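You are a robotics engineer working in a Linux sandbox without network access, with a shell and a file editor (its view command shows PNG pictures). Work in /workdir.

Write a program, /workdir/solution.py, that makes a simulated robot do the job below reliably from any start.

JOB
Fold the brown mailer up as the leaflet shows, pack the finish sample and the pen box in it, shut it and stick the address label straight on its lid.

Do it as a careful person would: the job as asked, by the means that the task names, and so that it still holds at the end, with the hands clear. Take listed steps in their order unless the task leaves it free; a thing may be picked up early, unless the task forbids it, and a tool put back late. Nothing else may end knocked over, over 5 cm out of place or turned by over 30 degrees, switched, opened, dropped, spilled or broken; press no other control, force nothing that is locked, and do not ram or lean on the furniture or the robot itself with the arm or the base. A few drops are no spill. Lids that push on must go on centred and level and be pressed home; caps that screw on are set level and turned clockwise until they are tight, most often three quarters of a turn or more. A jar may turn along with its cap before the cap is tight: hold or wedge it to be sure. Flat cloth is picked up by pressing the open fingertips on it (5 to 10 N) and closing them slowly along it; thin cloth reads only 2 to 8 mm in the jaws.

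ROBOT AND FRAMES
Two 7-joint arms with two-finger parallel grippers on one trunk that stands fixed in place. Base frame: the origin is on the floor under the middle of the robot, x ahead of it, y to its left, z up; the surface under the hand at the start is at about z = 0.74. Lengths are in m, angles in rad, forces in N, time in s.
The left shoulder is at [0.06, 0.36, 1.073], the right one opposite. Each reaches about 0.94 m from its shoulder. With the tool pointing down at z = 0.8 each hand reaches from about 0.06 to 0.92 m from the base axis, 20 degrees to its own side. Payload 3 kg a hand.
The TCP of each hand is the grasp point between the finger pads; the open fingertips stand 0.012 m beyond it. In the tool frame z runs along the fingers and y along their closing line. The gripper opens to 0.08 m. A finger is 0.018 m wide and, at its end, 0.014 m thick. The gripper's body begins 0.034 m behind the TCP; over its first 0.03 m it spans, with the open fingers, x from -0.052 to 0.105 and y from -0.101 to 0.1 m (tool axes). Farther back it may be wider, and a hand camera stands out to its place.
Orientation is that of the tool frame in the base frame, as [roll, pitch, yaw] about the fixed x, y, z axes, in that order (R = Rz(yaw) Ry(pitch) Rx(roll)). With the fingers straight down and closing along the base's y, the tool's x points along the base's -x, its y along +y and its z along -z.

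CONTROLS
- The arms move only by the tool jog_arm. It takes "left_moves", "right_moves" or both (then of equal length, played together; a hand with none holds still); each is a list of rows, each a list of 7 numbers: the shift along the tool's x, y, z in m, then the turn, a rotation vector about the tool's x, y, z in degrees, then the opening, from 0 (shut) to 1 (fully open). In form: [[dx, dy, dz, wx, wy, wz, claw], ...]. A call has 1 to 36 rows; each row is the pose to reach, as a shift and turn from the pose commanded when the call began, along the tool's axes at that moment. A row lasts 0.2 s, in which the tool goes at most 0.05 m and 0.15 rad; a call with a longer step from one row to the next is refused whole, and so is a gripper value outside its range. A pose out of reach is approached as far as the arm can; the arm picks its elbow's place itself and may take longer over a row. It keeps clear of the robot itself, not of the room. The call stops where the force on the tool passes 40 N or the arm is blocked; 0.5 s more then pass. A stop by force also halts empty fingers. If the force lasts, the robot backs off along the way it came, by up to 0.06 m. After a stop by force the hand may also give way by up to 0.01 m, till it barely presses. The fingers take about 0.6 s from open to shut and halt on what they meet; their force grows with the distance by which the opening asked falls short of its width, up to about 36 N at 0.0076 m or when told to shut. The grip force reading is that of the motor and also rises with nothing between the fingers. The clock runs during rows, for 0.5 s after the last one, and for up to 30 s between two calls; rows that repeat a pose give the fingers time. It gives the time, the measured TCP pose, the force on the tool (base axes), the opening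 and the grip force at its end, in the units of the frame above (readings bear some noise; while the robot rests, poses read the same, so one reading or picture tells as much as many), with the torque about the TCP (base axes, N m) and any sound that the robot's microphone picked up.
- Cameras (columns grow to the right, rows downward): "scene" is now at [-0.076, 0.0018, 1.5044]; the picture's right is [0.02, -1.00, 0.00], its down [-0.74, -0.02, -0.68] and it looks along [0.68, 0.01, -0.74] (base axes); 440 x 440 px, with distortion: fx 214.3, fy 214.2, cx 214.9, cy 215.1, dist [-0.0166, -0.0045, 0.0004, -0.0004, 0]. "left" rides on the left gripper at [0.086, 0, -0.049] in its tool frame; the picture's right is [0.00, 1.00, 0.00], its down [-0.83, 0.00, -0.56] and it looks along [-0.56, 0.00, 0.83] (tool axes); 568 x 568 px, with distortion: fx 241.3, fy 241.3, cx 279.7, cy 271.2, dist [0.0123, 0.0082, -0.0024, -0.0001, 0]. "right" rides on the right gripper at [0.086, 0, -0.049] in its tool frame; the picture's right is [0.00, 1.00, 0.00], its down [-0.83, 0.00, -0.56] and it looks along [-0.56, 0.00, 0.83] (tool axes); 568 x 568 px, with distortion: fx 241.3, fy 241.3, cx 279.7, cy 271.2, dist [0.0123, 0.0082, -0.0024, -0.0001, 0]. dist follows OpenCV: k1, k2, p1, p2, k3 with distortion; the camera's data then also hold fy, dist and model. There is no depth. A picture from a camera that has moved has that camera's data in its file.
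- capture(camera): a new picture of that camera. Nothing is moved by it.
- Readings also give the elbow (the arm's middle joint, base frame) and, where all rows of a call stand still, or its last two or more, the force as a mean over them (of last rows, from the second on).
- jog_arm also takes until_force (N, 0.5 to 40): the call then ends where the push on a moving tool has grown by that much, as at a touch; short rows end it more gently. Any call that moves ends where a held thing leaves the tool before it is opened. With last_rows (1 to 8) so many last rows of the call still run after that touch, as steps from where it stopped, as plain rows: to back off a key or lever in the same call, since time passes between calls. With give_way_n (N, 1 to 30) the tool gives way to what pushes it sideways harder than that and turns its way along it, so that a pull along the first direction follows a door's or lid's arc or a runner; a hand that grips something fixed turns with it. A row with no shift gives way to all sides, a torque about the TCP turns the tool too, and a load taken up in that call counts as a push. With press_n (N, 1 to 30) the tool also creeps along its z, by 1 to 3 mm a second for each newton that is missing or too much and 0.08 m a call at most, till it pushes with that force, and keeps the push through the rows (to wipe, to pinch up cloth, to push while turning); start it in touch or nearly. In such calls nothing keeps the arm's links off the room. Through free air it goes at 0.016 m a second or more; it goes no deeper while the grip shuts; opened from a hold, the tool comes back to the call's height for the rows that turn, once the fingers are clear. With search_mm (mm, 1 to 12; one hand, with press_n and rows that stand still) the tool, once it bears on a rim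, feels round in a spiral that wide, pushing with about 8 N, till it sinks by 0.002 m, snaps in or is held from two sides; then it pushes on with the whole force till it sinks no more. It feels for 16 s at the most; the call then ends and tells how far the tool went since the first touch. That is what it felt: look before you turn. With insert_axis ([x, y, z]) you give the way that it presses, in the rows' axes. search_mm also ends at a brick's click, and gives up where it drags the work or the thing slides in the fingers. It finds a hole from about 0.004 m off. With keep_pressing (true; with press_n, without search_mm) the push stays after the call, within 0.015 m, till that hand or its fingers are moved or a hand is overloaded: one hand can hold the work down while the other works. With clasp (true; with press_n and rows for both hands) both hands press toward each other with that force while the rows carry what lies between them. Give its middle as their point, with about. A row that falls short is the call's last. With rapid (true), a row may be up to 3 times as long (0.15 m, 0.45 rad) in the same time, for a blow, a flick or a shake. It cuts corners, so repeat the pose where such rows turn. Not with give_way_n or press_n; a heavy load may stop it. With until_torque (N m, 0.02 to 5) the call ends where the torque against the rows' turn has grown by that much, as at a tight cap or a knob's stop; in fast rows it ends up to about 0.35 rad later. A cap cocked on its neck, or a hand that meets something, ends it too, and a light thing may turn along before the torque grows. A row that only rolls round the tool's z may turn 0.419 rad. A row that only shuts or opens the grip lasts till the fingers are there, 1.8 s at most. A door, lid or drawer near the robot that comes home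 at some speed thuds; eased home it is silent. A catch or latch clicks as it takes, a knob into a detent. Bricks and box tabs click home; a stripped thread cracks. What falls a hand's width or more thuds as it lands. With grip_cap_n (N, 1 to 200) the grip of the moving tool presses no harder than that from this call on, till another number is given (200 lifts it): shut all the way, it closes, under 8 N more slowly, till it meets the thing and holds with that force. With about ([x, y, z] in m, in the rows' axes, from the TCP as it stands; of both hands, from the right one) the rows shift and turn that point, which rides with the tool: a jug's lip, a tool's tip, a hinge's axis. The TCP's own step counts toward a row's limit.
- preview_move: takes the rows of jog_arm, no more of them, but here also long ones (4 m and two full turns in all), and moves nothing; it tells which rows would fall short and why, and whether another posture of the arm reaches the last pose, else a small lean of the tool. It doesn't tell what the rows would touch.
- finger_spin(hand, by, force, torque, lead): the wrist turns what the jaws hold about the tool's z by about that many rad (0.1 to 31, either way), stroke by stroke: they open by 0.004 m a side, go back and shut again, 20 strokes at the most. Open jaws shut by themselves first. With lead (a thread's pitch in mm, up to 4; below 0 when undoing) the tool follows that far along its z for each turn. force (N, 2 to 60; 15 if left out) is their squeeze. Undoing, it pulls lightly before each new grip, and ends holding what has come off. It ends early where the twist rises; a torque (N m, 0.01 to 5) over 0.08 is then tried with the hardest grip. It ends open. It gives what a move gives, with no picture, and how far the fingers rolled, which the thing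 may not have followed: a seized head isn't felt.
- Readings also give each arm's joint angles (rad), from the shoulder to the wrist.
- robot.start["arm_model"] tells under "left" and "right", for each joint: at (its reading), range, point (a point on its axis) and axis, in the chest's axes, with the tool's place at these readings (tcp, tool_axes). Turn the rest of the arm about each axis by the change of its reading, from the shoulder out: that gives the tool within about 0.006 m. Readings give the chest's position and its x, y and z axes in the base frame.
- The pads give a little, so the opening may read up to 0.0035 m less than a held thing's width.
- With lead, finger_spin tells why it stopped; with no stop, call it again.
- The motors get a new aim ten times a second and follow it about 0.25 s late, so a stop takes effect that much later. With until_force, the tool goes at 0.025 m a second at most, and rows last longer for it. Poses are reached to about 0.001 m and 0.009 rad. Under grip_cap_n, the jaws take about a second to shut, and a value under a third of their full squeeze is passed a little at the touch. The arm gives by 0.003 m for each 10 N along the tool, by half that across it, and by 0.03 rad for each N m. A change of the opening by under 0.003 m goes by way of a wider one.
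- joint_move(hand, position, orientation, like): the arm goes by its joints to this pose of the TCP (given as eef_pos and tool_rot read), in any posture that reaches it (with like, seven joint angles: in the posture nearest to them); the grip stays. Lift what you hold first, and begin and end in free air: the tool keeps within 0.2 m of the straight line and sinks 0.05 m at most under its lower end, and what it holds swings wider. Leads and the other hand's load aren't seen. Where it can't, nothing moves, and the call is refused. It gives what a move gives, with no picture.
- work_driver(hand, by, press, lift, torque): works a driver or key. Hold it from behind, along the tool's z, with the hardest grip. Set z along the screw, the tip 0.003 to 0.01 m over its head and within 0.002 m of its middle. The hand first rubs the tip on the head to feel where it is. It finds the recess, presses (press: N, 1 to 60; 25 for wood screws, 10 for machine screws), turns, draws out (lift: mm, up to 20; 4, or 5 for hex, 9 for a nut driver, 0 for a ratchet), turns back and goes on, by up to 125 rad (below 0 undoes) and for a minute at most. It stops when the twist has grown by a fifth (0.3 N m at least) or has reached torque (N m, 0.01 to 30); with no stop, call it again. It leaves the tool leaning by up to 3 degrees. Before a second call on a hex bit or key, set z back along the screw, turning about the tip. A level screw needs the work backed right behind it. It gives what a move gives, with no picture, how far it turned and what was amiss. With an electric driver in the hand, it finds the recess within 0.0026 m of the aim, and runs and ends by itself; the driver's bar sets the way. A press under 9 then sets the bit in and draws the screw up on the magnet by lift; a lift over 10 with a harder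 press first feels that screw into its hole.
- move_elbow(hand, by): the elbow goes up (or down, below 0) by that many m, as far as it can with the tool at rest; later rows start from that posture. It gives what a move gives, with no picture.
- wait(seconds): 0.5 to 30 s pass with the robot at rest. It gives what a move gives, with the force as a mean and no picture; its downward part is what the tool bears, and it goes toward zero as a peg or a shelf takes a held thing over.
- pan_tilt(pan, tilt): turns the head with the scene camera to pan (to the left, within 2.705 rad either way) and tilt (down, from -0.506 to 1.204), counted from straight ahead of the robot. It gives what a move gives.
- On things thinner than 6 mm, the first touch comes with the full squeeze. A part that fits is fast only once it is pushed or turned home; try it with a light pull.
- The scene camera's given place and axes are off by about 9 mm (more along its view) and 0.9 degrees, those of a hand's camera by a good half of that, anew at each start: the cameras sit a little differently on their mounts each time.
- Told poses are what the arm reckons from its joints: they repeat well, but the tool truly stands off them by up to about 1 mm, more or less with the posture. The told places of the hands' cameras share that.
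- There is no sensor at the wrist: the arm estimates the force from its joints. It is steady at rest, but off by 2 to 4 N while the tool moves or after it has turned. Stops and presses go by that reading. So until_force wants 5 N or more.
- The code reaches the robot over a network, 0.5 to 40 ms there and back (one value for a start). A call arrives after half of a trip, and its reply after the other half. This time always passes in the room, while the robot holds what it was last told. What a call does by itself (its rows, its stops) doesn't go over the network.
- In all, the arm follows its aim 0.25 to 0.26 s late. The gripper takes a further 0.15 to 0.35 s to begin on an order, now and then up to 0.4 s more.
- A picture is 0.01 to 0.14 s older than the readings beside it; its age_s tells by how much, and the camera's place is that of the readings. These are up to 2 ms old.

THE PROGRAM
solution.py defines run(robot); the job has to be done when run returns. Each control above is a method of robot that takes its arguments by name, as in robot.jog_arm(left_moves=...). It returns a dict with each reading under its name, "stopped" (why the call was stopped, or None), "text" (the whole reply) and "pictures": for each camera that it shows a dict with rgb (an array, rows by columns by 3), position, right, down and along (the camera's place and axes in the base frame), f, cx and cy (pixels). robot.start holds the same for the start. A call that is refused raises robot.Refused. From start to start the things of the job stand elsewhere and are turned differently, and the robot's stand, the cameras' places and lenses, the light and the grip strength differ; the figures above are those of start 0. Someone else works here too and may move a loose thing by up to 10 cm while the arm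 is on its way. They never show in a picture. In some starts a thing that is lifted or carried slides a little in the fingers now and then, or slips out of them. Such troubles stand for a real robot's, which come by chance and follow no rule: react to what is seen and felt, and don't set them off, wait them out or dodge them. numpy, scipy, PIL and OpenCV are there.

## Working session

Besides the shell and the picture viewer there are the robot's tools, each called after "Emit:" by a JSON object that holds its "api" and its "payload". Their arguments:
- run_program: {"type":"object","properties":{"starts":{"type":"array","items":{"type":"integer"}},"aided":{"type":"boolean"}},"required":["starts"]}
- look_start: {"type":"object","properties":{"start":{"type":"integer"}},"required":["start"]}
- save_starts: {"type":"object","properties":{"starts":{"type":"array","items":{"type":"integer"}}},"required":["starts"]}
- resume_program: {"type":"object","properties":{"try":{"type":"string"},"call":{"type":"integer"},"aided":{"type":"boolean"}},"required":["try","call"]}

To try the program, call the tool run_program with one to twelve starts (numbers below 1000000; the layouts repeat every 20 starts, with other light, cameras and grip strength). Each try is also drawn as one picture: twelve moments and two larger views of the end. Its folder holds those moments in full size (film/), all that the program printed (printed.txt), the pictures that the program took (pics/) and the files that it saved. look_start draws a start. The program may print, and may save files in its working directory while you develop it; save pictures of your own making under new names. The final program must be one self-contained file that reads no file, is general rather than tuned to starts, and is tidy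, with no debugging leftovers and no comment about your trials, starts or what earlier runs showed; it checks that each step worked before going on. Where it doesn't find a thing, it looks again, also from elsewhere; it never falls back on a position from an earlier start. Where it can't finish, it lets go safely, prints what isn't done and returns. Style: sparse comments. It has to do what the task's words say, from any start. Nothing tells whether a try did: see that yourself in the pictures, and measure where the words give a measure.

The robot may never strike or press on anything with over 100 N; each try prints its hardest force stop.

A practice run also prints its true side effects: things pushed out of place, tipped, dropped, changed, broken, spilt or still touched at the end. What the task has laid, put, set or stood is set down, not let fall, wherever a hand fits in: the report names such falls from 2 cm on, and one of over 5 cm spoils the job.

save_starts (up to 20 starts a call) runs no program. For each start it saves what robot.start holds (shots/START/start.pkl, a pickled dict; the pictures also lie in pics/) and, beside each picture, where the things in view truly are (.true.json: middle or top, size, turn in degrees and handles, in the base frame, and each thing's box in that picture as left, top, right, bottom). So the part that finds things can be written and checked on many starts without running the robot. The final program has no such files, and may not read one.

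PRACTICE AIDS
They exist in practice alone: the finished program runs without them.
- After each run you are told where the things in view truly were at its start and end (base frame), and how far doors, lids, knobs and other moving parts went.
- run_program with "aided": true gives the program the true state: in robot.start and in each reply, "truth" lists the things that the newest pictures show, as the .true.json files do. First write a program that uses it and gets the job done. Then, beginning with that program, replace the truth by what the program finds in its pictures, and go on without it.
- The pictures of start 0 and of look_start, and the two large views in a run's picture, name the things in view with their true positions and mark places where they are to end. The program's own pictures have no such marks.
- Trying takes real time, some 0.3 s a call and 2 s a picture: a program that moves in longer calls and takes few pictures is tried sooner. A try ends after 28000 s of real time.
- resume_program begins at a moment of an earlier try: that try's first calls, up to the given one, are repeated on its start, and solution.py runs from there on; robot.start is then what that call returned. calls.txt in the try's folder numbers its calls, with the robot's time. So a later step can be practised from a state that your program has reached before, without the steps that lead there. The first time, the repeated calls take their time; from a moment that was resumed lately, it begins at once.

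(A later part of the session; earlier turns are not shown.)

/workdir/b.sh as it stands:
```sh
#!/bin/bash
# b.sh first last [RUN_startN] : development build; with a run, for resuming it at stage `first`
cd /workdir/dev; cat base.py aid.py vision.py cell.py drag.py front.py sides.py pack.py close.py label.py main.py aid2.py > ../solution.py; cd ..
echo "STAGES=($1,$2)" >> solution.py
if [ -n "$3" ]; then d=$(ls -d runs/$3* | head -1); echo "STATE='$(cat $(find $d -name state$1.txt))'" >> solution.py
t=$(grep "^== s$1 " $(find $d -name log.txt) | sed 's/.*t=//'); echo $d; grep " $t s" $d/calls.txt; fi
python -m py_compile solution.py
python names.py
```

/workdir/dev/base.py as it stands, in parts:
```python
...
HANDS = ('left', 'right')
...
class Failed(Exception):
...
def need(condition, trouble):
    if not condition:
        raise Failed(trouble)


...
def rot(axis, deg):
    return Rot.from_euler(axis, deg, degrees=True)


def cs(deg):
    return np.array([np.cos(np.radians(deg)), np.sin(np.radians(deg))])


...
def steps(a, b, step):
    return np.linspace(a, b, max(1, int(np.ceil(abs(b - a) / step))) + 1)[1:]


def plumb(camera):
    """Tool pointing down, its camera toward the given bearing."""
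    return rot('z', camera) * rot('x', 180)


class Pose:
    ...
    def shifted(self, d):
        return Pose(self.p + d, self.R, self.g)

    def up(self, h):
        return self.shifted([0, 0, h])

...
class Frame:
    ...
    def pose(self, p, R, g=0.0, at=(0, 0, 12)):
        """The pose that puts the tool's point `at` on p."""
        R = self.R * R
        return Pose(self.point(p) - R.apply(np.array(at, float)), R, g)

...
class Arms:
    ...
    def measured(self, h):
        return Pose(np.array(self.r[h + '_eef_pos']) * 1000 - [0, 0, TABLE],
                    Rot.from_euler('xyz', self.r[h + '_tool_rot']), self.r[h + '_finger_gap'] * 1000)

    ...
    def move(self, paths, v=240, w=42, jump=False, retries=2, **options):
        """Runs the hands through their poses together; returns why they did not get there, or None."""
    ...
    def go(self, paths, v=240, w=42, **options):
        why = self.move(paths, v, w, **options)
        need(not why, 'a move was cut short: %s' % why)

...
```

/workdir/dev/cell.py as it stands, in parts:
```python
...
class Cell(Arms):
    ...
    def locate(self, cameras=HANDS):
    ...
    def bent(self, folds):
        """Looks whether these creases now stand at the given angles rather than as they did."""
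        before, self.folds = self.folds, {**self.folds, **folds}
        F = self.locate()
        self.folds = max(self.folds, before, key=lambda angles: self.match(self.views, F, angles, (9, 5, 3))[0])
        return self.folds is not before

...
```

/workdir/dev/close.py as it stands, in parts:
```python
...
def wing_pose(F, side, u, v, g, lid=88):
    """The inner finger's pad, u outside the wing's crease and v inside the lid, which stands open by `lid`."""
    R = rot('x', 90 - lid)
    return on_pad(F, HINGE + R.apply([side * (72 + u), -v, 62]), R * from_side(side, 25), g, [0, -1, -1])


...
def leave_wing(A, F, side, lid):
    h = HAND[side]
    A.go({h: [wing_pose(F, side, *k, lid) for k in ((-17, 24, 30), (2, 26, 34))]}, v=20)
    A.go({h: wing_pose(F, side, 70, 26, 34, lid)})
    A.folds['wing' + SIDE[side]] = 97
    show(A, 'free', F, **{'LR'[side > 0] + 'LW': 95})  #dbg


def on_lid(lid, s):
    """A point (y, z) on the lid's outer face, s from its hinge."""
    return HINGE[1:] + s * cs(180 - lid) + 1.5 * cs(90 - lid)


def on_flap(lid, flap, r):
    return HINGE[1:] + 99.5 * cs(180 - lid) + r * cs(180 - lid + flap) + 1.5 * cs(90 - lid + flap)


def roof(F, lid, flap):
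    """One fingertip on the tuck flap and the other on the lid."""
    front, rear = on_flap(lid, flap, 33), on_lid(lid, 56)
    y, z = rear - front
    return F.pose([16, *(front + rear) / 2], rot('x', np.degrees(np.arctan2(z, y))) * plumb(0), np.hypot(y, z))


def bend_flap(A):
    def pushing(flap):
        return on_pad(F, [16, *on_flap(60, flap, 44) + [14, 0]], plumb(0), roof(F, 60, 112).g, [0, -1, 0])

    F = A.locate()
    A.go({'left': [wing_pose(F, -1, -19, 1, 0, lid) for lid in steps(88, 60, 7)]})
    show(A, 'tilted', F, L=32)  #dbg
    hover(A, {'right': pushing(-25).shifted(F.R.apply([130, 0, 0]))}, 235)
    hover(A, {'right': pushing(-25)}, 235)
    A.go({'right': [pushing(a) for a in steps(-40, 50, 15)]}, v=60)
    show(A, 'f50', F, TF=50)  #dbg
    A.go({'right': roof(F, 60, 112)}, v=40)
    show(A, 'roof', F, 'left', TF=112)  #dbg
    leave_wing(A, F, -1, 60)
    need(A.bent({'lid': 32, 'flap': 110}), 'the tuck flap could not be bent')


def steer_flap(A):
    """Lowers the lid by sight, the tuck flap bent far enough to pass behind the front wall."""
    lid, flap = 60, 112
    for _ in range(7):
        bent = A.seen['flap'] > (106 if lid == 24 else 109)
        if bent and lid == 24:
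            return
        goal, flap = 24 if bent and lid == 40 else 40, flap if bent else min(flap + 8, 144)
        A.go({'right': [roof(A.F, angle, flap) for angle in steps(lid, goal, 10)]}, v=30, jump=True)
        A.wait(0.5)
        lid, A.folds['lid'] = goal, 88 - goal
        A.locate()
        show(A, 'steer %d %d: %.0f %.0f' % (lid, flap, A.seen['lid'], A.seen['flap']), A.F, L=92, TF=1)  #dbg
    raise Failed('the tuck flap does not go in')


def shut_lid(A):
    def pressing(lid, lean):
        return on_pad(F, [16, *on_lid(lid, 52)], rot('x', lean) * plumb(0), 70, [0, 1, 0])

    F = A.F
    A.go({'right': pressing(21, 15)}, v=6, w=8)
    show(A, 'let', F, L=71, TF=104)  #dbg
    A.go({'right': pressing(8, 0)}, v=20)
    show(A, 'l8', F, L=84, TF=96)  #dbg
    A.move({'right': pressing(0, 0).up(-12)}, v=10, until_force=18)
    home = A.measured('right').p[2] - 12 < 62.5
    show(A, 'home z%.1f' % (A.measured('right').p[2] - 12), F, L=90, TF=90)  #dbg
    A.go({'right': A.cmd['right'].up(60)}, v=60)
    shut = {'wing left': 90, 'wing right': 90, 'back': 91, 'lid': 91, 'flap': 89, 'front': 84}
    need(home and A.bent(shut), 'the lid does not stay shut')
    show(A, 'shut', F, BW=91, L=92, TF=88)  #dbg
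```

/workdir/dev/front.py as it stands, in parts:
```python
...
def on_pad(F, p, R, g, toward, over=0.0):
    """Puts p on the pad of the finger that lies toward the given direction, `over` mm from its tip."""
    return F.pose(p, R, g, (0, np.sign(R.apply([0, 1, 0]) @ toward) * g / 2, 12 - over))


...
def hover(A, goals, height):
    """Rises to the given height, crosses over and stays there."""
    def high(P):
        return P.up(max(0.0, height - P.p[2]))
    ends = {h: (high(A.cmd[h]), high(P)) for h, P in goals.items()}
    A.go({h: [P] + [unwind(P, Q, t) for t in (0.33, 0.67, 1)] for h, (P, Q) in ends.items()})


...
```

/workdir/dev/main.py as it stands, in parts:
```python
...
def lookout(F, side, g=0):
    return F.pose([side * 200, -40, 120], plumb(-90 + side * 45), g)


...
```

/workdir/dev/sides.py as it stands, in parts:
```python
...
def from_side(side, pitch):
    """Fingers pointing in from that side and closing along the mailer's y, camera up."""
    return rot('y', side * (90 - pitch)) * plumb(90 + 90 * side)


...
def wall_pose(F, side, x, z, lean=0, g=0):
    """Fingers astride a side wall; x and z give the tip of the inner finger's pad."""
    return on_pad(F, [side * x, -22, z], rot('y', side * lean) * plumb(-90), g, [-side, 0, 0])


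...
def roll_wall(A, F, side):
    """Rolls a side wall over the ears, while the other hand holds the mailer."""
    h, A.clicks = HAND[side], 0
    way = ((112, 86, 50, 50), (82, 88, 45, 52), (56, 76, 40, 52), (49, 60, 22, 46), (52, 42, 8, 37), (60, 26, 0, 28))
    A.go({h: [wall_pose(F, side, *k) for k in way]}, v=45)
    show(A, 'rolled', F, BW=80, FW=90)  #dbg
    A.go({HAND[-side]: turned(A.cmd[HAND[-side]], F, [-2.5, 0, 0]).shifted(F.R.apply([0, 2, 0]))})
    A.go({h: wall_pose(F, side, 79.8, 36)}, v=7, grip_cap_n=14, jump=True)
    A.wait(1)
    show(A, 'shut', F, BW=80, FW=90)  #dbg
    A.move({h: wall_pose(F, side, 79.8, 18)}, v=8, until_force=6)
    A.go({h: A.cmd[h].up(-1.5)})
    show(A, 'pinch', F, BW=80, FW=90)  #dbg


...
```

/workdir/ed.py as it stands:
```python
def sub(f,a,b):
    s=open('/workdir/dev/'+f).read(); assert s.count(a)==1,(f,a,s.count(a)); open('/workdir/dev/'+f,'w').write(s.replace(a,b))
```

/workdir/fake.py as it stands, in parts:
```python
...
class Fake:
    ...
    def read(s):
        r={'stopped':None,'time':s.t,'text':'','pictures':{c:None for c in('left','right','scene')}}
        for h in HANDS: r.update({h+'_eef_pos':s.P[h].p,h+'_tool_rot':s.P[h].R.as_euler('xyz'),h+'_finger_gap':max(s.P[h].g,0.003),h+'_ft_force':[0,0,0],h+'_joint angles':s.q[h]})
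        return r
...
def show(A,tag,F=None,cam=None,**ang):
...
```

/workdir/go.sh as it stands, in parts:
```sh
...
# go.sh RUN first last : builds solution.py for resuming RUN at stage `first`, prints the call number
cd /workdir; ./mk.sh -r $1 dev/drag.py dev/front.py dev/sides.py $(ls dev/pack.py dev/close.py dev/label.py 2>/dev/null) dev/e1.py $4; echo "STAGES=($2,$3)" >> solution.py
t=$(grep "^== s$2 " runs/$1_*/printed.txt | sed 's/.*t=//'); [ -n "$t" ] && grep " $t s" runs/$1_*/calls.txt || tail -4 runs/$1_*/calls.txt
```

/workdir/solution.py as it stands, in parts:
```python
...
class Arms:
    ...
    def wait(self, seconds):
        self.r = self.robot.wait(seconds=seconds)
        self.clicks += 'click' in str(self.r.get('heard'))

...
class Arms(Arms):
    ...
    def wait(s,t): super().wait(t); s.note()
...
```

```bash
cd /workdir && cat > /tmp/e.py <<'E'
from ed import sub
s=open('dev/close.py').read()
a=s.index('def roof'); b=s.index('def shut_lid')
s=s[:a]+'''def roof(F, lid, flap):
    """One fingertip on the tuck flap and the other on the lid."""
    tilt = np.interp(lid, (24, 60), (13, -9))
    r, s = 47.5 * cs([lid + tilt, flap - lid - tilt])[1] / cs(flap)[1]
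    return F.pose([16, *(on_flap(lid, flap, r) + on_lid(lid, 99.5 - s)) / 2], rot('x', tilt) * plumb(0), 50)


def bend_flap(A):
    def pushing(flap):
        return on_pad(F, [16, *on_flap(60, flap, 44) + [14, 0]], plumb(0), 50, [0, -1, 0])

    F = A.locate()
    A.go({'left': [wing_pose(F, -1, -19, 1, 0, lid) for lid in steps(88, 60, 7)]})
    show(A, 'tilted', F, L=32)  #dbg
    hover(A, {'right': pushing(-25).shifted(F.R.apply([130, 0, 0]))}, 235)
    hover(A, {'right': pushing(-25)}, 235)
    A.go({'right': [pushing(a) for a in steps(-40, 50, 15)]}, v=60)
    show(A, 'f50', F, TF=50)  #dbg
    A.go({'right': roof(F, 60, 112)}, v=40)
    show(A, 'roof', F, 'left', TF=112)  #dbg
    leave_wing(A, F, -1, 60)
    A.go({'left': steadying(F, 130, 75)})
    need(A.bent({'lid': 32, 'flap': 106}), 'the tuck flap could not be bent')


def steadying(F, x, z):
    """The lower edges of the left fingertips, spread along the left wall."""
    return F.pose([-x, 0, z], from_side(-1, 15), 64, (-9, 0, 12))


def steer_flap(A):
    """Holds the box down and lowers the lid, the tuck flap bent far enough to pass behind the front wall."""
    A.go({'left': steadying(A.F, 81, 68)}, v=80)
    need(A.move({'left': steadying(A.F, 81, 52)}, v=8, until_force=7), 'the left hand missed the wall')
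    A.go({'left': A.cmd['left'].up(-4)}, v=8)
    show(A, 'steady z%.1f' % A.measured('left').p[2], A.F)  #dbg
    lid = 60
    for flap in (114, 119, 124):
        for goal in (40, 24):
            A.go({'right': [roof(A.F, angle, flap) for angle in steps(lid, goal, 10)]}, v=30)
            lid, A.folds['lid'] = goal, 88 - goal
            A.locate()
            show(A, 'steer %d %d: %.0f %.0f' % (lid, flap, A.seen['lid'], A.seen['flap']), A.F, L=92, TF=1)  #dbg
            if A.seen['flap'] < 106:
                break
        else:
            return
    raise Failed('the tuck flap does not go in')


'''+s[b:]
open('dev/close.py','w').write(s)
sub('close.py',"""    A.go({'right': A.cmd['right'].up(60)}, v=60)
""","""    A.go({h: A.cmd[h].up(20) for h in HANDS}, v=40)
    A.go({'left': lookout(F, -1), 'right': A.cmd['right'].up(40)})
""")
E
PYTHONPATH=. python /tmp/e.py; ./b.sh 13 15 088_start33; cat mock.py | head -60; sed -n 1,200p fake.py | grep -n "argv\|arg" | head; cat lay.txt | head -20 | tr '\n' ';'
```

```text
runs/088_start33
301 499.8 s jog_arm
302 499.8 s capture
303 499.8 s capture

import inspect as _i
A.bent=lambda f:A.folds.update(f) or True
A.pinch=lambda h:A.grip(h,0) or True
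def _lay(h):
    n=_i.stack()[1].function
    return 2 if n=='fold_ear' else 4 if A.cmd[h].g>0 or A.cmd[h].p[2]>100 else 1
A.layers=_lay; G['dump']=lambda *a,**k:None
G['Cell'].clicks=property(lambda s:1,lambda s,v:None)
G['piled']=lambda *a:True; G['slide']=lambda A:0; G['on_feeder']=lambda A,L:A.cmd['right'].g>0; A.views=[None]; A.outline=lambda v,n,p,t:(1,p)
def _lay(h):
    n=_i.stack()[1].function; m=_i.stack()[2].function
    return 2 if n=='fold_ear' or m=='fold_wings' else 1 if m=='take_wings' else 4 if A.cmd[h].g>0 or A.cmd[h].p[2]>100 else 1
A.layers=_lay
G['fork']=lambda A,h:A.grip(h,0) or True
if '-s' in sys.argv and int(sys.argv[sys.argv.index('-s')+1])>=10: A.F=G['bench'](A,345)
42:            if b in PAN and ('-p' not in sys.argv or d>5) or b=='table' and (d>4 or 'tip' in a): continue
45:            if '-a' not in sys.argv and (b[1:2]=='.' and d>(26 if a[2:] in ('j6','fore','l6') or b[2:] in ('j6','fore','l6') else 9.5) or b=='feeder' and d>(1.5 if STAGE==15 else 12)): continue
48:            m=np.minimum(q[h]-ARM[h].rng[:,0],ARM[h].rng[:,1]-q[h]); j=m.argmin()
52:    if W or lim or '-v' in sys.argv: print(f's{STAGE} {tag} n={len(s.rows)}',*lim.values(),*[f'{a}/{b}={d:.0f}@{i}' for (a,b),(d,i) in sorted(W.items(),key=lambda k:k[1])[:3]],*([str(s.q[h].round(1).tolist()).replace(' ','') for h in HANDS] if '-q' in sys.argv else []))
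56:edge,lx,ly,lyaw=map(float,sys.argv[1:5]); R=Fake(); A=G['Cell'](R); A.edge=edge; A.F=Frame(edge+70,80,-90); L=Frame(lx,ly,lyaw)
61:a,b=map(int,sys.argv[sys.argv.index('-s')+1:][:2]) if '-s' in sys.argv else (2,99)
65:if '-d' in sys.argv:
66:    want=sys.argv[sys.argv.index('-d')+1].split(','); ims=[]
0 345 674 -309 -107.0;1 345 598 -364 -58.0;2 295 422 -505 -90.0;3 295 437 -310 -84.0;4 295 594 -272 -68.0;5 245 371 -357 -89.0;6 245 568 -471 -55.0;7 295 609 -352 -118.0;8 245 455 -362 -57.0;9 295 404 -330 -65.0;10 245 471 -465 -63.0;11 295 379 -281 -82.0;12 295 547 -362 -56.0;13 295 538 -315 -120.0;14 295 475 -264 -70.0;15 345 499 -349 -97.0;16 245 426 -245 -100.0;17 295 458 -386 -75.0;18 345 467 -316 -78.0;19 345 599 -408 -67.0;
```

```bash
cd /workdir && sed -i 's/STAGE==15/STAGE==16/' fake.py && echo "A.seen={'lid':50,'flap':112}" >> mock.py && for l in "245 426 -245 -100" "295 379 -281 -82" "345 674 -309 -107"; do echo $l; python fake.py $l -s 11 16 | tail -8; done;  python fake.py 245 426 -245 -100 -s 11 15 -v -q | tail -12
```

```text
245 426 -245 -100
295 379 -281 -82
345 674 -309 -107
s12 beside n=5 [0.1,0.3,-0.1,2.4,1.4,1.2,0.4] [0.4,0.4,0.0,2.3,1.7,1.0,0.5]
s12 in n=8 [0.1,0.3,-0.1,2.4,1.5,1.2,0.4] [0.5,0.4,0.1,2.2,1.8,0.9,0.5]
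s12 deep n=9 [0.1,0.3,-0.1,2.4,1.5,1.1,0.4] [0.5,0.4,0.1,2.2,1.9,0.9,0.5]
s12 pinch n=2 [0.1,0.3,-0.1,2.4,1.5,1.1,0.4] [0.5,0.4,0.1,2.2,1.8,0.9,0.5]
s12 free n=10 [0.0,0.3,-0.2,2.4,1.3,1.3,0.4] [0.5,0.4,0.1,2.2,1.8,0.9,0.5]
s12 free n=10 [0.0,0.3,-0.2,2.4,1.3,1.3,0.4] [0.3,0.4,0.1,2.4,1.7,1.0,0.4]
s12 beside n=5 [0.1,0.3,-0.1,2.4,1.4,1.2,0.4] [0.3,0.4,0.1,2.3,1.7,1.0,0.5]
s12 in n=8 [0.1,0.3,-0.1,2.4,1.5,1.2,0.4] [0.4,0.4,0.1,2.2,1.8,0.9,0.5]
s12 deep n=9 [0.1,0.3,-0.0,2.4,1.5,1.1,0.4] [0.4,0.4,0.2,2.2,1.8,0.9,0.5]
s12 pinch n=2 [0.1,0.3,-0.0,2.4,1.5,1.1,0.4] [0.4,0.5,0.2,2.2,1.8,0.9,0.5]
s12 free n=10 [0.0,0.3,-0.1,2.4,1.3,1.3,0.4] [0.4,0.5,0.2,2.2,1.8,0.9,0.5]
s12 free n=10 [0.0,0.3,-0.1,2.4,1.3,1.3,0.4] [0.3,0.4,0.1,2.4,1.7,1.0,0.4]Traceback (most recent call last):
  File "/workdir/fake.py", line 63, in <module>
    if a<=STAGE<=b: step(A); show(A,'end')
                    ~~~~^^^
  File "<string>", line 1302, in fold_wings
Failed: the lid's wings could not be folded in
Traceback (most recent call last):
  File "/workdir/fake.py", line 63, in <module>
    if a<=STAGE<=b: step(A); show(A,'end')
                    ~~~~^^^
  File "<string>", line 1302, in fold_wings
Failed: the lid's wings could not be folded in
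Traceback (most recent call last):
  File "/workdir/fake.py", line 63, in <module>
    if a<=STAGE<=b: step(A); show(A,'end')
                    ~~~~^^^
  File "<string>", line 1302, in fold_wings
Failed: the lid's wings could not be folded in
Traceback (most recent call last):
  File "/workdir/fake.py", line 63, in <module>
    if a<=STAGE<=b: step(A); show(A,'end')
                    ~~~~^^^
  File "<string>", line 1302, in fold_wings
Failed: the lid's wings could not be folded in
```

```bash
cd /workdir && sed -i "s/n=='fold_ear' or m=='fold_wings'/n in('fold_ear','fold_wings')/" mock.py && for l in "245 426 -245 -100" "295 379 -281 -82" "345 674 -309 -107"; do echo $l; python fake.py $l -s 11 16 2>&1| tail -8; done;  python fake.py 245 426 -245 -100 -s 11 15 -v -q 2>&1| tail -11
```

```text
245 426 -245 -100
total 103
295 379 -281 -82
total 103
345 674 -309 -107
total 103
s13 end n=4 [0.0,0.5,-0.2,2.5,1.4,1.4,0.2] [0.7,0.5,0.1,1.9,0.1,0.8,-0.8]
s14 steady z59.8 n=17 [0.0,0.5,-0.1,2.4,1.5,1.4,0.2] [0.7,0.5,0.1,1.9,0.1,0.8,-0.8]
s14 steer 40 114: 50 112 n=5 [0.0,0.5,-0.1,2.4,1.5,1.4,0.2] [0.8,0.5,0.0,2.1,-0.1,0.6,-0.6]
s14 steer 24 114: 50 112 n=4 [0.0,0.5,-0.1,2.4,1.5,1.4,0.2] [1.0,0.5,-0.1,2.2,-0.4,0.4,-0.4]
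s14 end n=0 [0.0,0.5,-0.1,2.4,1.5,1.4,0.2] [1.0,0.5,-0.1,2.2,-0.4,0.4,-0.4]
s15 let n=13 [0.0,0.5,-0.1,2.4,1.5,1.4,0.2] [1.1,0.5,-0.2,2.2,-0.4,0.3,-0.3]
s15 l8 n=2 [0.0,0.5,-0.1,2.4,1.5,1.4,0.2] [0.8,0.5,0.1,2.1,-0.1,0.5,-0.6]
s15 home z50.2 n=10 [0.0,0.5,-0.1,2.4,1.5,1.4,0.2] [0.8,0.5,0.1,2.1,-0.1,0.5,-0.6]
s15 shut n=21 [0.3,-0.1,-0.1,2.9,-0.0,0.4,-0.6] [0.8,0.4,0.1,2.1,-0.1,0.6,-0.6]
s15 end n=0 [0.3,-0.1,-0.1,2.9,-0.0,0.4,-0.6] [0.8,0.4,0.1,2.1,-0.1,0.6,-0.6]
total 80
```

Emit:
{"api": "resume_program", "payload": {"try": "088_start33", "call": 301, "aided": true}}

```text
start 33: the program ran to its end; ended at 542 s after 29 calls; force stops 1, the hardest at 40 N; side effects: none; picture: runs/094_start33/film.png
truly, at the start (base frame, m): brown mailer middle [0.499, -0.042, 0.741], turned 70.0 degrees; finish sample middle [0.448, 0.384, 0.748], turned -58.0 degrees; brown mailer inside top [0.495, -0.041, 0.743], turned 70.0 degrees; pen box middle [0.436, 0.179, 0.748], turned 136.0 degrees; address label middle [0.538, -0.314, 0.815], turned -120.0 degrees; label feeder middle [0.576, -0.336, 0.777], turned -120.0 degrees; brown mailer left front ear middle [0.539, -0.165, 0.741], turned to -0.0 degrees (shut 90.0, open 0.0); leaflet middle [0.825, -0.091, 0.873], turned -91.0 degrees; brown mailer front wall middle [0.575, -0.069, 0.741], turned to 0.0 degrees (shut 90.0, open 0.0); brown mailer left wall top middle [0.45, -0.179, 0.741], turned to -0.0 degrees (shut 90.0, open 0.0); brown mailer left inner wall middle [0.439, -0.209, 0.741], turned to -0.0 degrees (shut 90.0, open 0.0); brown mailer left outer wall middle [0.461, -0.148, 0.741], turned to -0.0 degrees (shut 90.0, open 0.0); brown mailer right inner wall middle [0.559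, 0.125, 0.741], turned to -0.0 degrees (shut 90.0, open 0.0); brown mailer right wall top middle [0.548, 0.095, 0.741], turned to -0.0 degrees (shut 90.0, open 0.0); brown mailer right outer wall middle [0.537, 0.064, 0.741], turned to -0.0 degrees (shut 90.0, open 0.0); brown mailer right front ear middle [0.609, 0.027, 0.741], turned to -0.0 degrees (shut 90.0, open 0.0)
truly, at the end (base frame, m): brown mailer middle [0.486, 0.099, 0.741], turned -88.0 degrees; address label middle [0.538, -0.314, 0.815], turned -120.0 degrees; brown mailer lid middle [0.487, 0.099, 0.798], turned to 91.8 degrees (shut 90.0, open 0.0); brown mailer right wall top middle [0.489, 0.019, 0.801], turned to 89.6 degrees (shut 90.0, open 0.0); brown mailer tuck flap middle [0.438, 0.098, 0.77], turned to 87.6 degrees (shut 90.0, open 0.0); brown mailer front wall middle [0.432, 0.097, 0.77], turned to 83.4 degrees (shut 90.0, open 0.0); brown mailer right lid wing middle [0.49, 0.029, 0.777], turned to 94.7 degrees (shut 90.0, open 0.0); brown mailer right front ear middle [0.457, 0.018, 0.772], turned to 89.8 degrees (shut 90.0, open 0.0); brown mailer right inner wall middle [0.489, 0.023, 0.772], turned to 89.7 degrees (shut 90.0, open 0.0); brown mailer left wall top middle [0.483, 0.179, 0.801], turned to 87.7 degrees (shut 90.0, open 0.0); brown mailer right outer wall middle [0.489, 0.016, 0.771], turned to 89.5 degrees (shut 90.0, open 0.0); brown mailer left lid wing middle [0.485, 0.166, 0.777], turned to 103.2 degrees (shut 90.0, open 0.0); brown mailer back wall middle [0.537, 0.101, 0.771], turned to 90.9 degrees (shut 90.0, open 0.0); brown mailer left front ear middle [0.451, 0.178, 0.772], turned to 89.4 degrees (shut 90.0, open 0.0); brown mailer left inner wall middle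 [0.484, 0.176, 0.772], turned to 91.6 degrees (shut 90.0, open 0.0); brown mailer left outer wall middle [0.483, 0.183, 0.771], turned to 89.5 degrees (shut 90.0, open 0.0)
truly, parts that move: brown mailer left front ear turns from 90 (shut) to 0 (open) degrees: -0 at the start, -0.1 to 172 on the way, 89.4 at the end; brown mailer front wall turns from 90 (shut) to 0 (open) degrees: 0 at the start, -0.1 to 121.1 on the way, 83.4 at the end; brown mailer left wall top turns from 90 (shut) to 0 (open) degrees: -0 at the start, -0.5 to 89.8 on the way, 87.7 at the end; brown mailer left inner wall turns from 90 (shut) to 0 (open) degrees: -0 at the start, -0 to 121.6 on the way, 91.6 at the end; brown mailer left outer wall turns from 90 (shut) to 0 (open) degrees: -0 at the start, -0.3 to 90.6 on the way, 89.5 at the end; brown mailer right inner wall turns from 90 (shut) to 0 (open) degrees: -0 at the start, -0 to 103.8 on the way, 89.7 at the end; brown mailer right wall top turns from 90 (shut) to 0 (open) degrees: -0 at the start, -0.2 to 99.1 on the way, 89.6 at the end; brown mailer right outer wall turns from 90 (shut) to 0 (open) degrees: -0 at the start, -2.7 to 90.8 on the way, 89.5 at the end
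```

```bash
cd /workdir && W=170 ./lg 094_start33 | grep -v "  fin\|  pen"
```

```text
== s13 [0.2,0.4,-0.1,2.3,1.5,1.2,0.4] [0.4,0.4,-0.1,2.3,1.7,1.0,0.5] t=499.8
loc#1 t=500 0.99 d(2.7 3.4 2.2) err(-0.7 -0.2 -0.5) TF=4/-5
tilted t=502 M(4 5 1) 4/0 BW=91 LBE=90 LFE=89 LIW=92 LLW=172 LOW=90 LWT=88 L=27 RLW=95 RWT=90 TF=-5 l(1 0 1|4.5) r(-1 0 0|33.5)
f50 t=512 M(4 6 1) 3/0 L=29 TF=48 l(1 -3 -1|4.5) r(-2 3 3|49.0)
roof t=513 M(3 7 1) 3/0 FW=90 TF=104 l(0 -1 -1|4.5) r(-1 2 10|50.3)e(0 1 4/0)
free t=517 M(4 8 1) 2/0 LLW=103 L=32 RIW=90 l(2 0 0|33.8) r(-1 0 7|50.5)e(-1 0 2/0)
loc#2 t=518 1.00 d(3.7 6.5 1.5) err(-0.2 -0.6 0.0)
loc#3 t=518 1.00 d(0.0 0.0 0.0) err(-0.2 -0.6 0.0)
loc#4 t=518 0.51 d(-0.0 -0.1 -0.1) err(-0.2 -0.7 -0.1) L=3/32 TF=5/104
== s14 [0.1,0.5,-0.2,2.4,1.4,1.4,0.3] [0.7,0.5,0.1,1.9,0.1,0.9,-0.9] t=518.4
STOP 522.5 stopped in row 7 (left hand): the force on the tool changed by as much as was asked; the c [] []
steady z73.2 t=524 M(0 1 1) -0/0  l(0 0 12|63.8)e(0 0 4/0) r(-3 0 3|50.3)
loc#5 t=525 0.95 d(0.4 -1.0 -0.3) err(0.2 -1.6 -0.3)
steer 40 114: 46 110 t=525 M(0 2 1) 0/0 L=45 TF=116 l(0 0 11|63.8)e(0 0 4/0) r(-5 3 5|50.5)e(0 1 2/0)
loc#6 t=527 0.97 d(-0.1 -0.0 0.1) err(0.1 -1.7 -0.2)
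steer 24 114: 63 108 t=527 M(0 2 1) 0/0 L=62 TF=114 l(0 0 12|63.8)e(0 0 4/0) r(-3 0 7|50.5)e(0 0 2/1)
== s15 [0.1,0.5,-0.1,2.4,1.6,1.4,0.2] [1.0,0.5,-0.1,2.1,-0.3,0.4,-0.5] t=527.0
let t=532 M(1 1 1) -1/0 FW=84 L=65 TF=99 l(0 -1 13|64.0)e(0 -1 4/0) r(-1 3 5|70.5)
l8 t=533 M(1 0 1) -1/0 L=80 TF=96 l(0 -2 12|64.0)e(0 -1 4/0) r(-2 4 4|70.3)
STOP 535.7 stopped in row 10 (right hand): the force on the tool changed by as much as was asked; the [] []
home z59.9 t=536 M(1 0 1) -1/0 L=92 TF=88 l(0 0 2|64.0) r(1 -3 3|69.5)
loc#7 t=542 0.98 d(0.6 0.2 -0.9) err(-0.3 0.6 -0.1) LLW=90/103
loc#8 t=542 0.97 d(0.0 -0.0 -0.0) err(-0.3 0.6 -0.2) LLW=90/103
loc#9 t=542 0.87 d(-0.1 -0.1 0.0) err(-0.3 0.5 -0.1) L=64/92 TF=106/88
shut t=542 M(1 0 1) -1/0 BW=91 L=92 RFE=90 ROW=90 TF=88 l(-2 1 2|0.0) r(-1 -1 -1|70.0)
== s16 [0.3,-0.1,-0.2,2.8,-0.0,0.4,-0.6] [0.8,0.4,0.1,2.1,-0.1,0.7,-0.7] t=541.7
```

```bash
cd /workdir; cat > /tmp/e.py <<'E'
from ed import sub
sub('close.py',"{'lid': 32, 'flap': 106}","{'lid': 32, 'flap': 108}")
sub('close.py',"A.seen['flap'] < 106","A.seen['flap'] < 104")
sub('sides.py',"""    A.move({h: wall_pose(F, side, 79.8, 18)}, v=8, until_force=6)
""","""    if A.measured(h).g > 10.5:
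        A.go({h: A.cmd[h].up(1)}, grip_cap_n=200)
        A.wait(1)
        show(A, 'hard', F, BW=80, FW=90)  #dbg
    A.move({h: wall_pose(F, side, 79.8, 18)}, v=8, until_force=6, grip_cap_n=14)
""")
E
PYTHONPATH=. python /tmp/e.py; ./b.sh 8 8 088_start55; echo "FINE[:]=['ROW','RWT','RIW']" >> solution.py
```

```text
runs/088_start55
230 400.0 s jog_arm
```

Emit:
{"api": "resume_program", "payload": {"try": "088_start55", "call": 230, "aided": true}}

```text
start 55: the program ran to its end; ended at 443 s after 29 calls; force stops 0; side effects: parcel front is still touched; picture: runs/095_start55/film.png
truly, at the start (base frame, m): brown mailer middle [0.503, 0.001, 0.741], turned 60.0 degrees; finish sample middle [0.521, 0.348, 0.748], turned 60.0 degrees; brown mailer inside top [0.5, 0.003, 0.743], turned 60.0 degrees; pen box middle [0.739, 0.063, 0.748], turned -72.0 degrees; address label middle [0.499, -0.349, 0.815], turned -97.0 degrees; label feeder middle [0.541, -0.354, 0.777], turned -97.0 degrees; brown mailer right inner wall middle [0.592, 0.155, 0.741], turned to -0.0 degrees (shut 90.0, open 0.0); brown mailer left front ear middle [0.521, -0.127, 0.741], turned to -0.0 degrees (shut 90.0, open 0.0); brown mailer right back ear middle [0.485, 0.13, 0.741], turned to 0.0 degrees (shut 90.0, open 0.0); brown mailer right wall top middle [0.576, 0.128, 0.741], turned to -0.0 degrees (shut 90.0, open 0.0); brown mailer right lid wing middle [0.411, 0.162, 0.741], turned to 0.0 degrees (shut 90.0, open 0.0); brown mailer right outer wall middle [0.56, 0.099, 0.741], turned to -0.0 degrees (shut 90.0, open 0.0); brown mailer left inner wall middle [0.415, -0.153, 0.741], turned to -0.0 degrees (shut 90.0, open 0.0); brown mailer left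 wall top middle [0.431, -0.125, 0.741], turned to -0.0 degrees (shut 90.0, open 0.0); brown mailer front wall middle [0.573, -0.039, 0.741], turned to 0.0 degrees (shut 90.0, open 0.0); brown mailer left outer wall middle [0.447, -0.097, 0.741], turned to -0.0 degrees (shut 90.0, open 0.0)
truly, at the end (base frame, m): brown mailer middle [0.48, 0.107, 0.742], turned -90.0 degrees; finish sample middle [0.588, 0.45, 0.748], turned 0.0 degrees; brown mailer inside top [0.484, 0.107, 0.743], turned -90.0 degrees; pen box middle [0.61, 0.448, 0.765], turned 90.0 degrees; brown mailer right wall top middle [0.48, 0.027, 0.801], turned to 89.7 degrees (shut 90.0, open 0.0); brown mailer left front ear middle [0.451, 0.187, 0.77], turned to 89.4 degrees (shut 90.0, open 0.0); brown mailer left wall top middle [0.48, 0.188, 0.801], turned to 87.4 degrees (shut 90.0, open 0.0); brown mailer right front ear middle [0.451, 0.027, 0.77], turned to 89.7 degrees (shut 90.0, open 0.0); brown mailer right inner wall middle [0.48, 0.031, 0.772], turned to 89.6 degrees (shut 90.0, open 0.0); brown mailer front wall middle [0.429, 0.107, 0.771], turned to 89.8 degrees (shut 90.0, open 0.0); brown mailer right outer wall middle [0.48, 0.024, 0.771], turned to 89.5 degrees (shut 90.0, open 0.0); brown mailer left inner wall middle [0.48, 0.184, 0.772], turned to 91.9 degrees (shut 90.0, open 0.0); brown mailer left outer wall middle [0.48, 0.191, 0.771], turned to 89.5 degrees (shut 90.0, open 0.0); brown mailer right lid wing middle [0.53, 0.014, 0.85], turned to 1.3 degrees (shut 90.0, open 0.0); brown mailer left back ear middle [0.51, 0.187, 0.77], turned to 89.4 degrees (shut 90.0, open 0.0); brown mailer lid middle [0.531, 0.107, 0.85], turned to 6.0 degrees (shut 90.0, open 0.0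)
truly, parts that move: brown mailer right inner wall turns from 90 (shut) to 0 (open) degrees: -0 at the start, -0 to 107.8 on the way, 89.6 at the end; brown mailer left front ear turns from 90 (shut) to 0 (open) degrees: -0 at the start, -0 to 172 on the way, 89.4 at the end; brown mailer right back ear turns from 90 (shut) to 0 (open) degrees: 0 at the start, -7.9 to 172 on the way, 89.6 at the end; brown mailer right wall top turns from 90 (shut) to 0 (open) degrees: -0 at the start, -0.2 to 98.1 on the way, 89.7 at the end; brown mailer right lid wing turns from 90 (shut) to 0 (open) degrees: 0 at the start, -0.1 to 2.7 on the way, 1.3 at the end; brown mailer right outer wall turns from 90 (shut) to 0 (open) degrees: -0 at the start, -2.4 to 90.7 on the way, 89.5 at the end; brown mailer left inner wall turns from 90 (shut) to 0 (open) degrees: -0 at the start, -0 to 121.8 on the way, 91.9 at the end; brown mailer left wall top turns from 90 (shut) to 0 (open) degrees: -0 at the start, -0.3 to 89.1 on the way, 87.4 at the end
```

```bash
cd /workdir && W=170 ./lg 095_start55 | grep -v "  fin\|  pen" | tail -12
```

```text
loc#2 t=416 0.80 d(-0.8 -0.1 -0.2) err(-0.7 2.0 -0.1) RWT=34/46 RIW=24/13
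loc#3 t=416 0.79 d(0.0 -0.0 0.0) err(-0.7 2.0 -0.0) RWT=34/46 RIW=24/13
loc#4 t=416 0.49 d(4.2 0.0 0.3) err(3.5 2.0 0.2)
rolled t=421 M(1 -2 2) 0/0 FW=88 RBE=90 RFE=90 BW? [88.9 98.1 55.6] l(0 0 -2|2.8) r(-2 -2 3|27.9)
shut t=426 M(4 -1 5) 0/3 FW=90 BW? [88.9 81.0 87.1] l(2 0 0|2.8) r(-3 -1 -1|15.8)
hard t=428 M(2 -2 5) 0/2 FW=90 BW? [89.9 72.4 107.7] l(-1 0 1|2.8) r(-2 0 -2|9.0)e(0 0 -2/1)
STOP 430.4 stopped in row 7 (right hand): the force on the tool changed by as much as was asked; the  [] []
pinch t=431 M(1 -2 1) 0/0 FW=90 BW? [90.0 74.5 105.8] l(-2 0 -2|2.8) r(1 -2 4|9.3)
   heard click
z15.2 d5.0 t=440 M(0 -2 2) 0/0 FW=90 BW? [90.2 89.9 90.6] l(-4 1 -3|2.8) r(7 -2 27|9.3)e(0 2 11/1)
seated t=443 M(1 -2 2) 0/0  [89.5 89.7 89.6] l(-3 1 -2|2.8) r(1 0 0|36.3)
== s9 [0.5,0.3,-0.1,2.6,1.6,0.6,-2.6] [1.4,0.5,-0.6,2.2,0.5,0.6,0.4] t=442.9
```

```bash
cd /workdir && cp -r dev old/dev_096 && ./b.sh 0 99 && nproc && echo ok
```

```text
2
ok
```

Emit:
{"api": "run_program", "payload": {"starts": [140,1003,20004,543210,712,90013,315,4556,777777,258]}}

```text
start 140: the program ran to its end; ended at 651 s after 399 calls; force stops 0; side effects: none; picture: runs/096_start140/film.png
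truly, at the start (base frame, m): brown mailer middle [0.529, 0.032, 0.741], turned -169.0 degrees; finish sample middle [0.499, 0.256, 0.748], turned -172.0 degrees; brown mailer inside top [0.53, 0.028, 0.743], turned -169.0 degrees; pen box middle [0.533, 0.404, 0.748], turned 164.0 degrees; address label middle [0.674, -0.309, 0.815], turned -107.0 degrees; brown mailer tuck flap middle [0.576, -0.199, 0.741], turned to -0.0 degrees (shut 90.0, open 0.0); brown mailer left lid wing middle [0.653, -0.106, 0.741], turned to 0.0 degrees (shut 90.0, open 0.0); brown mailer lid middle [0.561, -0.125, 0.741], turned to -0.0 degrees (shut 90.0, open 0.0); label feeder middle [0.715, -0.322, 0.777], turned -107.0 degrees; brown mailer left back ear middle [0.646, -0.025, 0.741], turned to 0.0 degrees (shut 90.0, open 0.0); brown mailer back wall middle [0.546, -0.047, 0.741], turned to -0.0 degrees (shut 90.0, open 0.0); brown mailer right lid wing middle [0.47, -0.144, 0.741], turned to 0.0 degrees (shut 90.0, open 0.0); brown mailer front wall middle [0.513, 0.111, 0.741], turned to 0.0 degrees (shut 90.0, open 0.0); brown mailer left front ear middle [0.614, 0.131, 0.741], turned to -0.0 degrees (shut 90.0, open 0.0); brown mailer right back ear middle [0.445, -0.066, 0.741], turned to 0.0 degrees (shut 90.0, open 0.0); brown mailer right front ear middle [0.413, 0.09, 0.741], turned to -0.0 degrees (shut 90.0, open 0.0)
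truly, at the end (base frame, m): brown mailer middle [0.486, 0.098, 0.741], turned -89.0 degrees; address label middle [0.487, 0.079, 0.8], turned -89.0 degrees; label feeder middle [0.715, -0.322, 0.777], turned -107.0 degrees; brown mailer left wall top middle [0.485, 0.178, 0.801], turned to 82.2 degrees (shut 90.0, open 0.0); brown mailer left outer wall middle [0.485, 0.182, 0.771], turned to 89.6 degrees (shut 90.0, open 0.0); brown mailer left inner wall middle [0.485, 0.174, 0.773], turned to 97.0 degrees (shut 90.0, open 0.0); brown mailer left lid wing middle [0.487, 0.165, 0.777], turned to 103.3 degrees (shut 90.0, open 0.0); brown mailer left front ear middle [0.452, 0.177, 0.772], turned to 89.5 degrees (shut 90.0, open 0.0); brown mailer lid middle [0.488, 0.098, 0.798], turned to 92.6 degrees (shut 90.0, open 0.0); brown mailer back wall middle [0.538, 0.099, 0.771], turned to 90.1 degrees (shut 90.0, open 0.0); brown mailer tuck flap middle [0.438, 0.097, 0.77], turned to 86.7 degrees (shut 90.0, open 0.0); brown mailer front wall middle [0.432, 0.097, 0.77], turned to 83.4 degrees (shut 90.0, open 0.0); brown mailer right wall top middle [0.488, 0.018, 0.801], turned to 89.3 degrees (shut 90.0, open 0.0); brown mailer right lid wing middle [0.49, 0.031, 0.777], turned to 103.2 degrees (shut 90.0, open 0.0); brown mailer right inner wall middle [0.488, 0.022, 0.772], turned to 90.0 degrees (shut 90.0, open 0.0); brown mailer right outer wall middle [0.488, 0.015, 0.771], turned to 89.5 degrees (shut 90.0, open 0.0)
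truly, parts that move: brown mailer tuck flap turns from 90 (shut) to 0 (open) degrees: -0 at the start, -30.7 to 115.7 on the way, 86.7 at the end; brown mailer left lid wing turns from 90 (shut) to 0 (open) degrees: 0 at the start, 0 to 172 on the way, 103.3 at the end; brown mailer lid turns from 90 (shut) to 0 (open) degrees: -0 at the start, -1.7 to 92.6 on the way, 92.6 at the end; brown mailer left back ear turns from 90 (shut) to 0 (open) degrees: 0 at the start, -1.2 to 172 on the way, 89.5 at the end; brown mailer back wall turns from 90 (shut) to 0 (open) degrees: -0 at the start, -2.8 to 96 on the way, 90.1 at the end; brown mailer right lid wing turns from 90 (shut) to 0 (open) degrees: 0 at the start, -0.3 to 172 on the way, 103.2 at the end; brown mailer front wall turns from 90 (shut) to 0 (open) degrees: 0 at the start, 0 to 120.8 on the way, 83.4 at the end; brown mailer left front ear turns from 90 (shut) to 0 (open) degrees: -0 at the start, -0 to 172 on the way, 89.5 at the end

start 1003: the program ran to its end; ended at 646 s after 397 calls; force stops 0; side effects: none; picture: runs/096_start1003/film.png
truly, at the start (base frame, m): brown mailer middle [0.578, 0.047, 0.741], turned 73.0 degrees; finish sample middle [0.655, 0.292, 0.748], turned -96.0 degrees; brown mailer inside top [0.574, 0.048, 0.743], turned 73.0 degrees; pen box middle [0.418, 0.286, 0.748], turned -141.0 degrees; address label middle [0.437, -0.31, 0.815], turned -84.0 degrees; brown mailer left front ear middle [0.624, -0.074, 0.741], turned to -0.0 degrees (shut 90.0, open 0.0); brown mailer left inner wall middle [0.526, -0.123, 0.741], turned to -0.0 degrees (shut 90.0, open 0.0); brown mailer left wall top middle [0.536, -0.093, 0.741], turned to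 -0.0 degrees (shut 90.0, open 0.0); brown mailer left outer wall middle [0.545, -0.061, 0.741], turned to -0.0 degrees (shut 90.0, open 0.0); label feeder middle [0.479, -0.305, 0.777], turned -84.0 degrees; brown mailer front wall middle [0.655, 0.024, 0.741], turned to 0.0 degrees (shut 90.0, open 0.0); brown mailer left back ear middle [0.472, -0.028, 0.741], turned to 0.0 degrees (shut 90.0, open 0.0); brown mailer right inner wall middle [0.63, 0.217, 0.741], turned to -0.0 degrees (shut 90.0, open 0.0); brown mailer right wall top middle [0.62, 0.187, 0.741], turned to -0.0 degrees (shut 90.0, open 0.0); brown mailer right back ear middle [0.532, 0.168, 0.741], turned to 0.0 degrees (shut 90.0, open 0.0); leaflet middle [0.873, 0.044, 0.873], turned -89.0 degrees
truly, at the end (base frame, m): brown mailer middle [0.486, 0.111, 0.741], turned -87.0 degrees; address label middle [0.489, 0.091, 0.8], turned -88.0 degrees; label feeder middle [0.479, -0.305, 0.777], turned -84.0 degrees; brown mailer left wall top middle [0.482, 0.191, 0.801], turned to 88.3 degrees (shut 90.0, open 0.0); brown mailer left outer wall middle [0.482, 0.195, 0.771], turned to 89.5 degrees (shut 90.0, open 0.0); brown mailer left lid wing middle [0.485, 0.178, 0.777], turned to 103.2 degrees (shut 90.0, open 0.0); brown mailer left inner wall middle [0.482, 0.188, 0.772], turned to 91.0 degrees (shut 90.0, open 0.0); brown mailer left front ear middle [0.45, 0.19, 0.772], turned to 89.4 degrees (shut 90.0, open 0.0); brown mailer lid middle [0.487, 0.111, 0.798], turned to 92.7 degrees (shut 90.0, open 0.0); brown mailer back wall middle [0.537, 0.113, 0.771], turned to 89.9 degrees (shut 90.0, open 0.0); brown mailer tuck flap middle [0.437, 0.109, 0.77], turned to 86.5 degrees (shut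 90.0, open 0.0); brown mailer front wall middle [0.431, 0.109, 0.77], turned to 83.5 degrees (shut 90.0, open 0.0); brown mailer right wall top middle [0.489, 0.031, 0.801], turned to 89.8 degrees (shut 90.0, open 0.0); brown mailer right lid wing middle [0.491, 0.041, 0.777], turned to 94.2 degrees (shut 90.0, open 0.0); brown mailer right inner wall middle [0.489, 0.035, 0.772], turned to 89.5 degrees (shut 90.0, open 0.0); brown mailer right outer wall middle [0.489, 0.028, 0.771], turned to 89.5 degrees (shut 90.0, open 0.0)
truly, parts that move: brown mailer left front ear turns from 90 (shut) to 0 (open) degrees: -0 at the start, -0.1 to 172 on the way, 89.4 at the end; brown mailer left inner wall turns from 90 (shut) to 0 (open) degrees: -0 at the start, -0 to 121.6 on the way, 91 at the end; brown mailer left wall top turns from 90 (shut) to 0 (open) degrees: -0 at the start, -0.3 to 90.4 on the way, 88.3 at the end; brown mailer left outer wall turns from 90 (shut) to 0 (open) degrees: -0 at the start, -0 to 90.6 on the way, 89.5 at the end; brown mailer front wall turns from 90 (shut) to 0 (open) degrees: 0 at the start, 0 to 121.1 on the way, 83.5 at the end; brown mailer left back ear turns from 90 (shut) to 0 (open) degrees: 0 at the start, -1.2 to 172 on the way, 89.5 at the end; brown mailer right inner wall turns from 90 (shut) to 0 (open) degrees: -0 at the start, -0 to 109.4 on the way, 89.5 at the end; brown mailer right wall top turns from 90 (shut) to 0 (open) degrees: -0 at the start, -0.3 to 98.3 on the way, 89.8 at the end

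start 20004: the program ran to its end; ended at 560 s after 354 calls; force stops 0; side effects: none; picture: runs/096_start20004/film.png
truly, at the start (base frame, m): brown mailer middle [0.389, 0.091, 0.741], turned -73.0 degrees; finish sample middle [0.409, 0.392, 0.748], turned -152.0 degrees; brown mailer inside top [0.393, 0.092, 0.743], turned -73.0 degrees; pen box middle [0.626, 0.314, 0.748], turned 13.0 degrees; address label middle [0.594, -0.272, 0.815], turned -68.0 degrees; leaflet middle [0.849, -0.057, 0.873], turned -90.0 degrees; label feeder middle [0.634, -0.256, 0.777], turned -68.0 degrees; brown mailer left back ear middle [0.436, 0.212, 0.741], turned to 0.0 degrees (shut 90.0, open 0.0); brown mailer left inner wall middle [0.339, 0.261, 0.741], turned to -0.0 degrees (shut 90.0, open 0.0); brown mailer left lid wing middle [0.517, 0.226, 0.741], turned to 0.0 degrees (shut 90.0, open 0.0); brown mailer left wall top middle [0.348, 0.231, 0.741], turned to -0.0 degrees (shut 90.0, open 0.0); brown mailer left outer wall middle [0.357, 0.199, 0.741], turned to -0.0 degrees (shut 90.0, open 0.0); brown mailer back wall middle [0.467, 0.114, 0.741], turned to -0.0 degrees (shut 90.0, open 0.0); brown mailer lid middle [0.543, 0.136, 0.741], turned to -0.0 degrees (shut 90.0, open 0.0); brown mailer left front ear middle [0.284, 0.166, 0.741], turned to -0.0 degrees (shut 90.0, open 0.0); brown mailer right lid wing middle [0.57, 0.047, 0.741], turned to 0.0 degrees (shut 90.0, open 0.0)
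truly, at the end (base frame, m): brown mailer middle [0.484, 0.099, 0.741], turned -89.0 degrees; address label middle [0.487, 0.082, 0.8], turned -90.0 degrees; label feeder middle [0.634, -0.256, 0.777], turned -68.0 degrees; brown mailer left wall top middle [0.482, 0.179, 0.801], turned to 85.0 degrees (shut 90.0, open 0.0); brown mailer left outer wall middle [0.482, 0.182, 0.771], turned to 89.5 degrees (shut 90.0, open 0.0); brown mailer left inner wall middle [0.482, 0.175, 0.772], turned to 94.3 degrees (shut 90.0, open 0.0); brown mailer left lid wing middle [0.486, 0.166, 0.777], turned to 103.2 degrees (shut 90.0, open 0.0); brown mailer left front ear middle [0.45, 0.178, 0.772], turned to 89.5 degrees (shut 90.0, open 0.0); brown mailer lid middle [0.486, 0.099, 0.798], turned to 93.7 degrees (shut 90.0, open 0.0); brown mailer back wall middle [0.536, 0.1, 0.771], turned to 89.0 degrees (shut 90.0, open 0.0); brown mailer tuck flap middle [0.436, 0.098, 0.77], turned to 85.4 degrees (shut 90.0, open 0.0); brown mailer front wall middle [0.429, 0.098, 0.77], turned to 83.4 degrees (shut 90.0, open 0.0); brown mailer right wall top middle [0.485, 0.019, 0.801], turned to 89.2 degrees (shut 90.0, open 0.0); brown mailer right lid wing middle [0.488, 0.029, 0.777], turned to 94.8 degrees (shut 90.0, open 0.0); sealed lacquer tin middle [0.905, -0.53, 0.778], turned -62.0 degrees; brown mailer right inner wall middle [0.485, 0.023, 0.772], turned to 90.1 degrees (shut 90.0, open 0.0)
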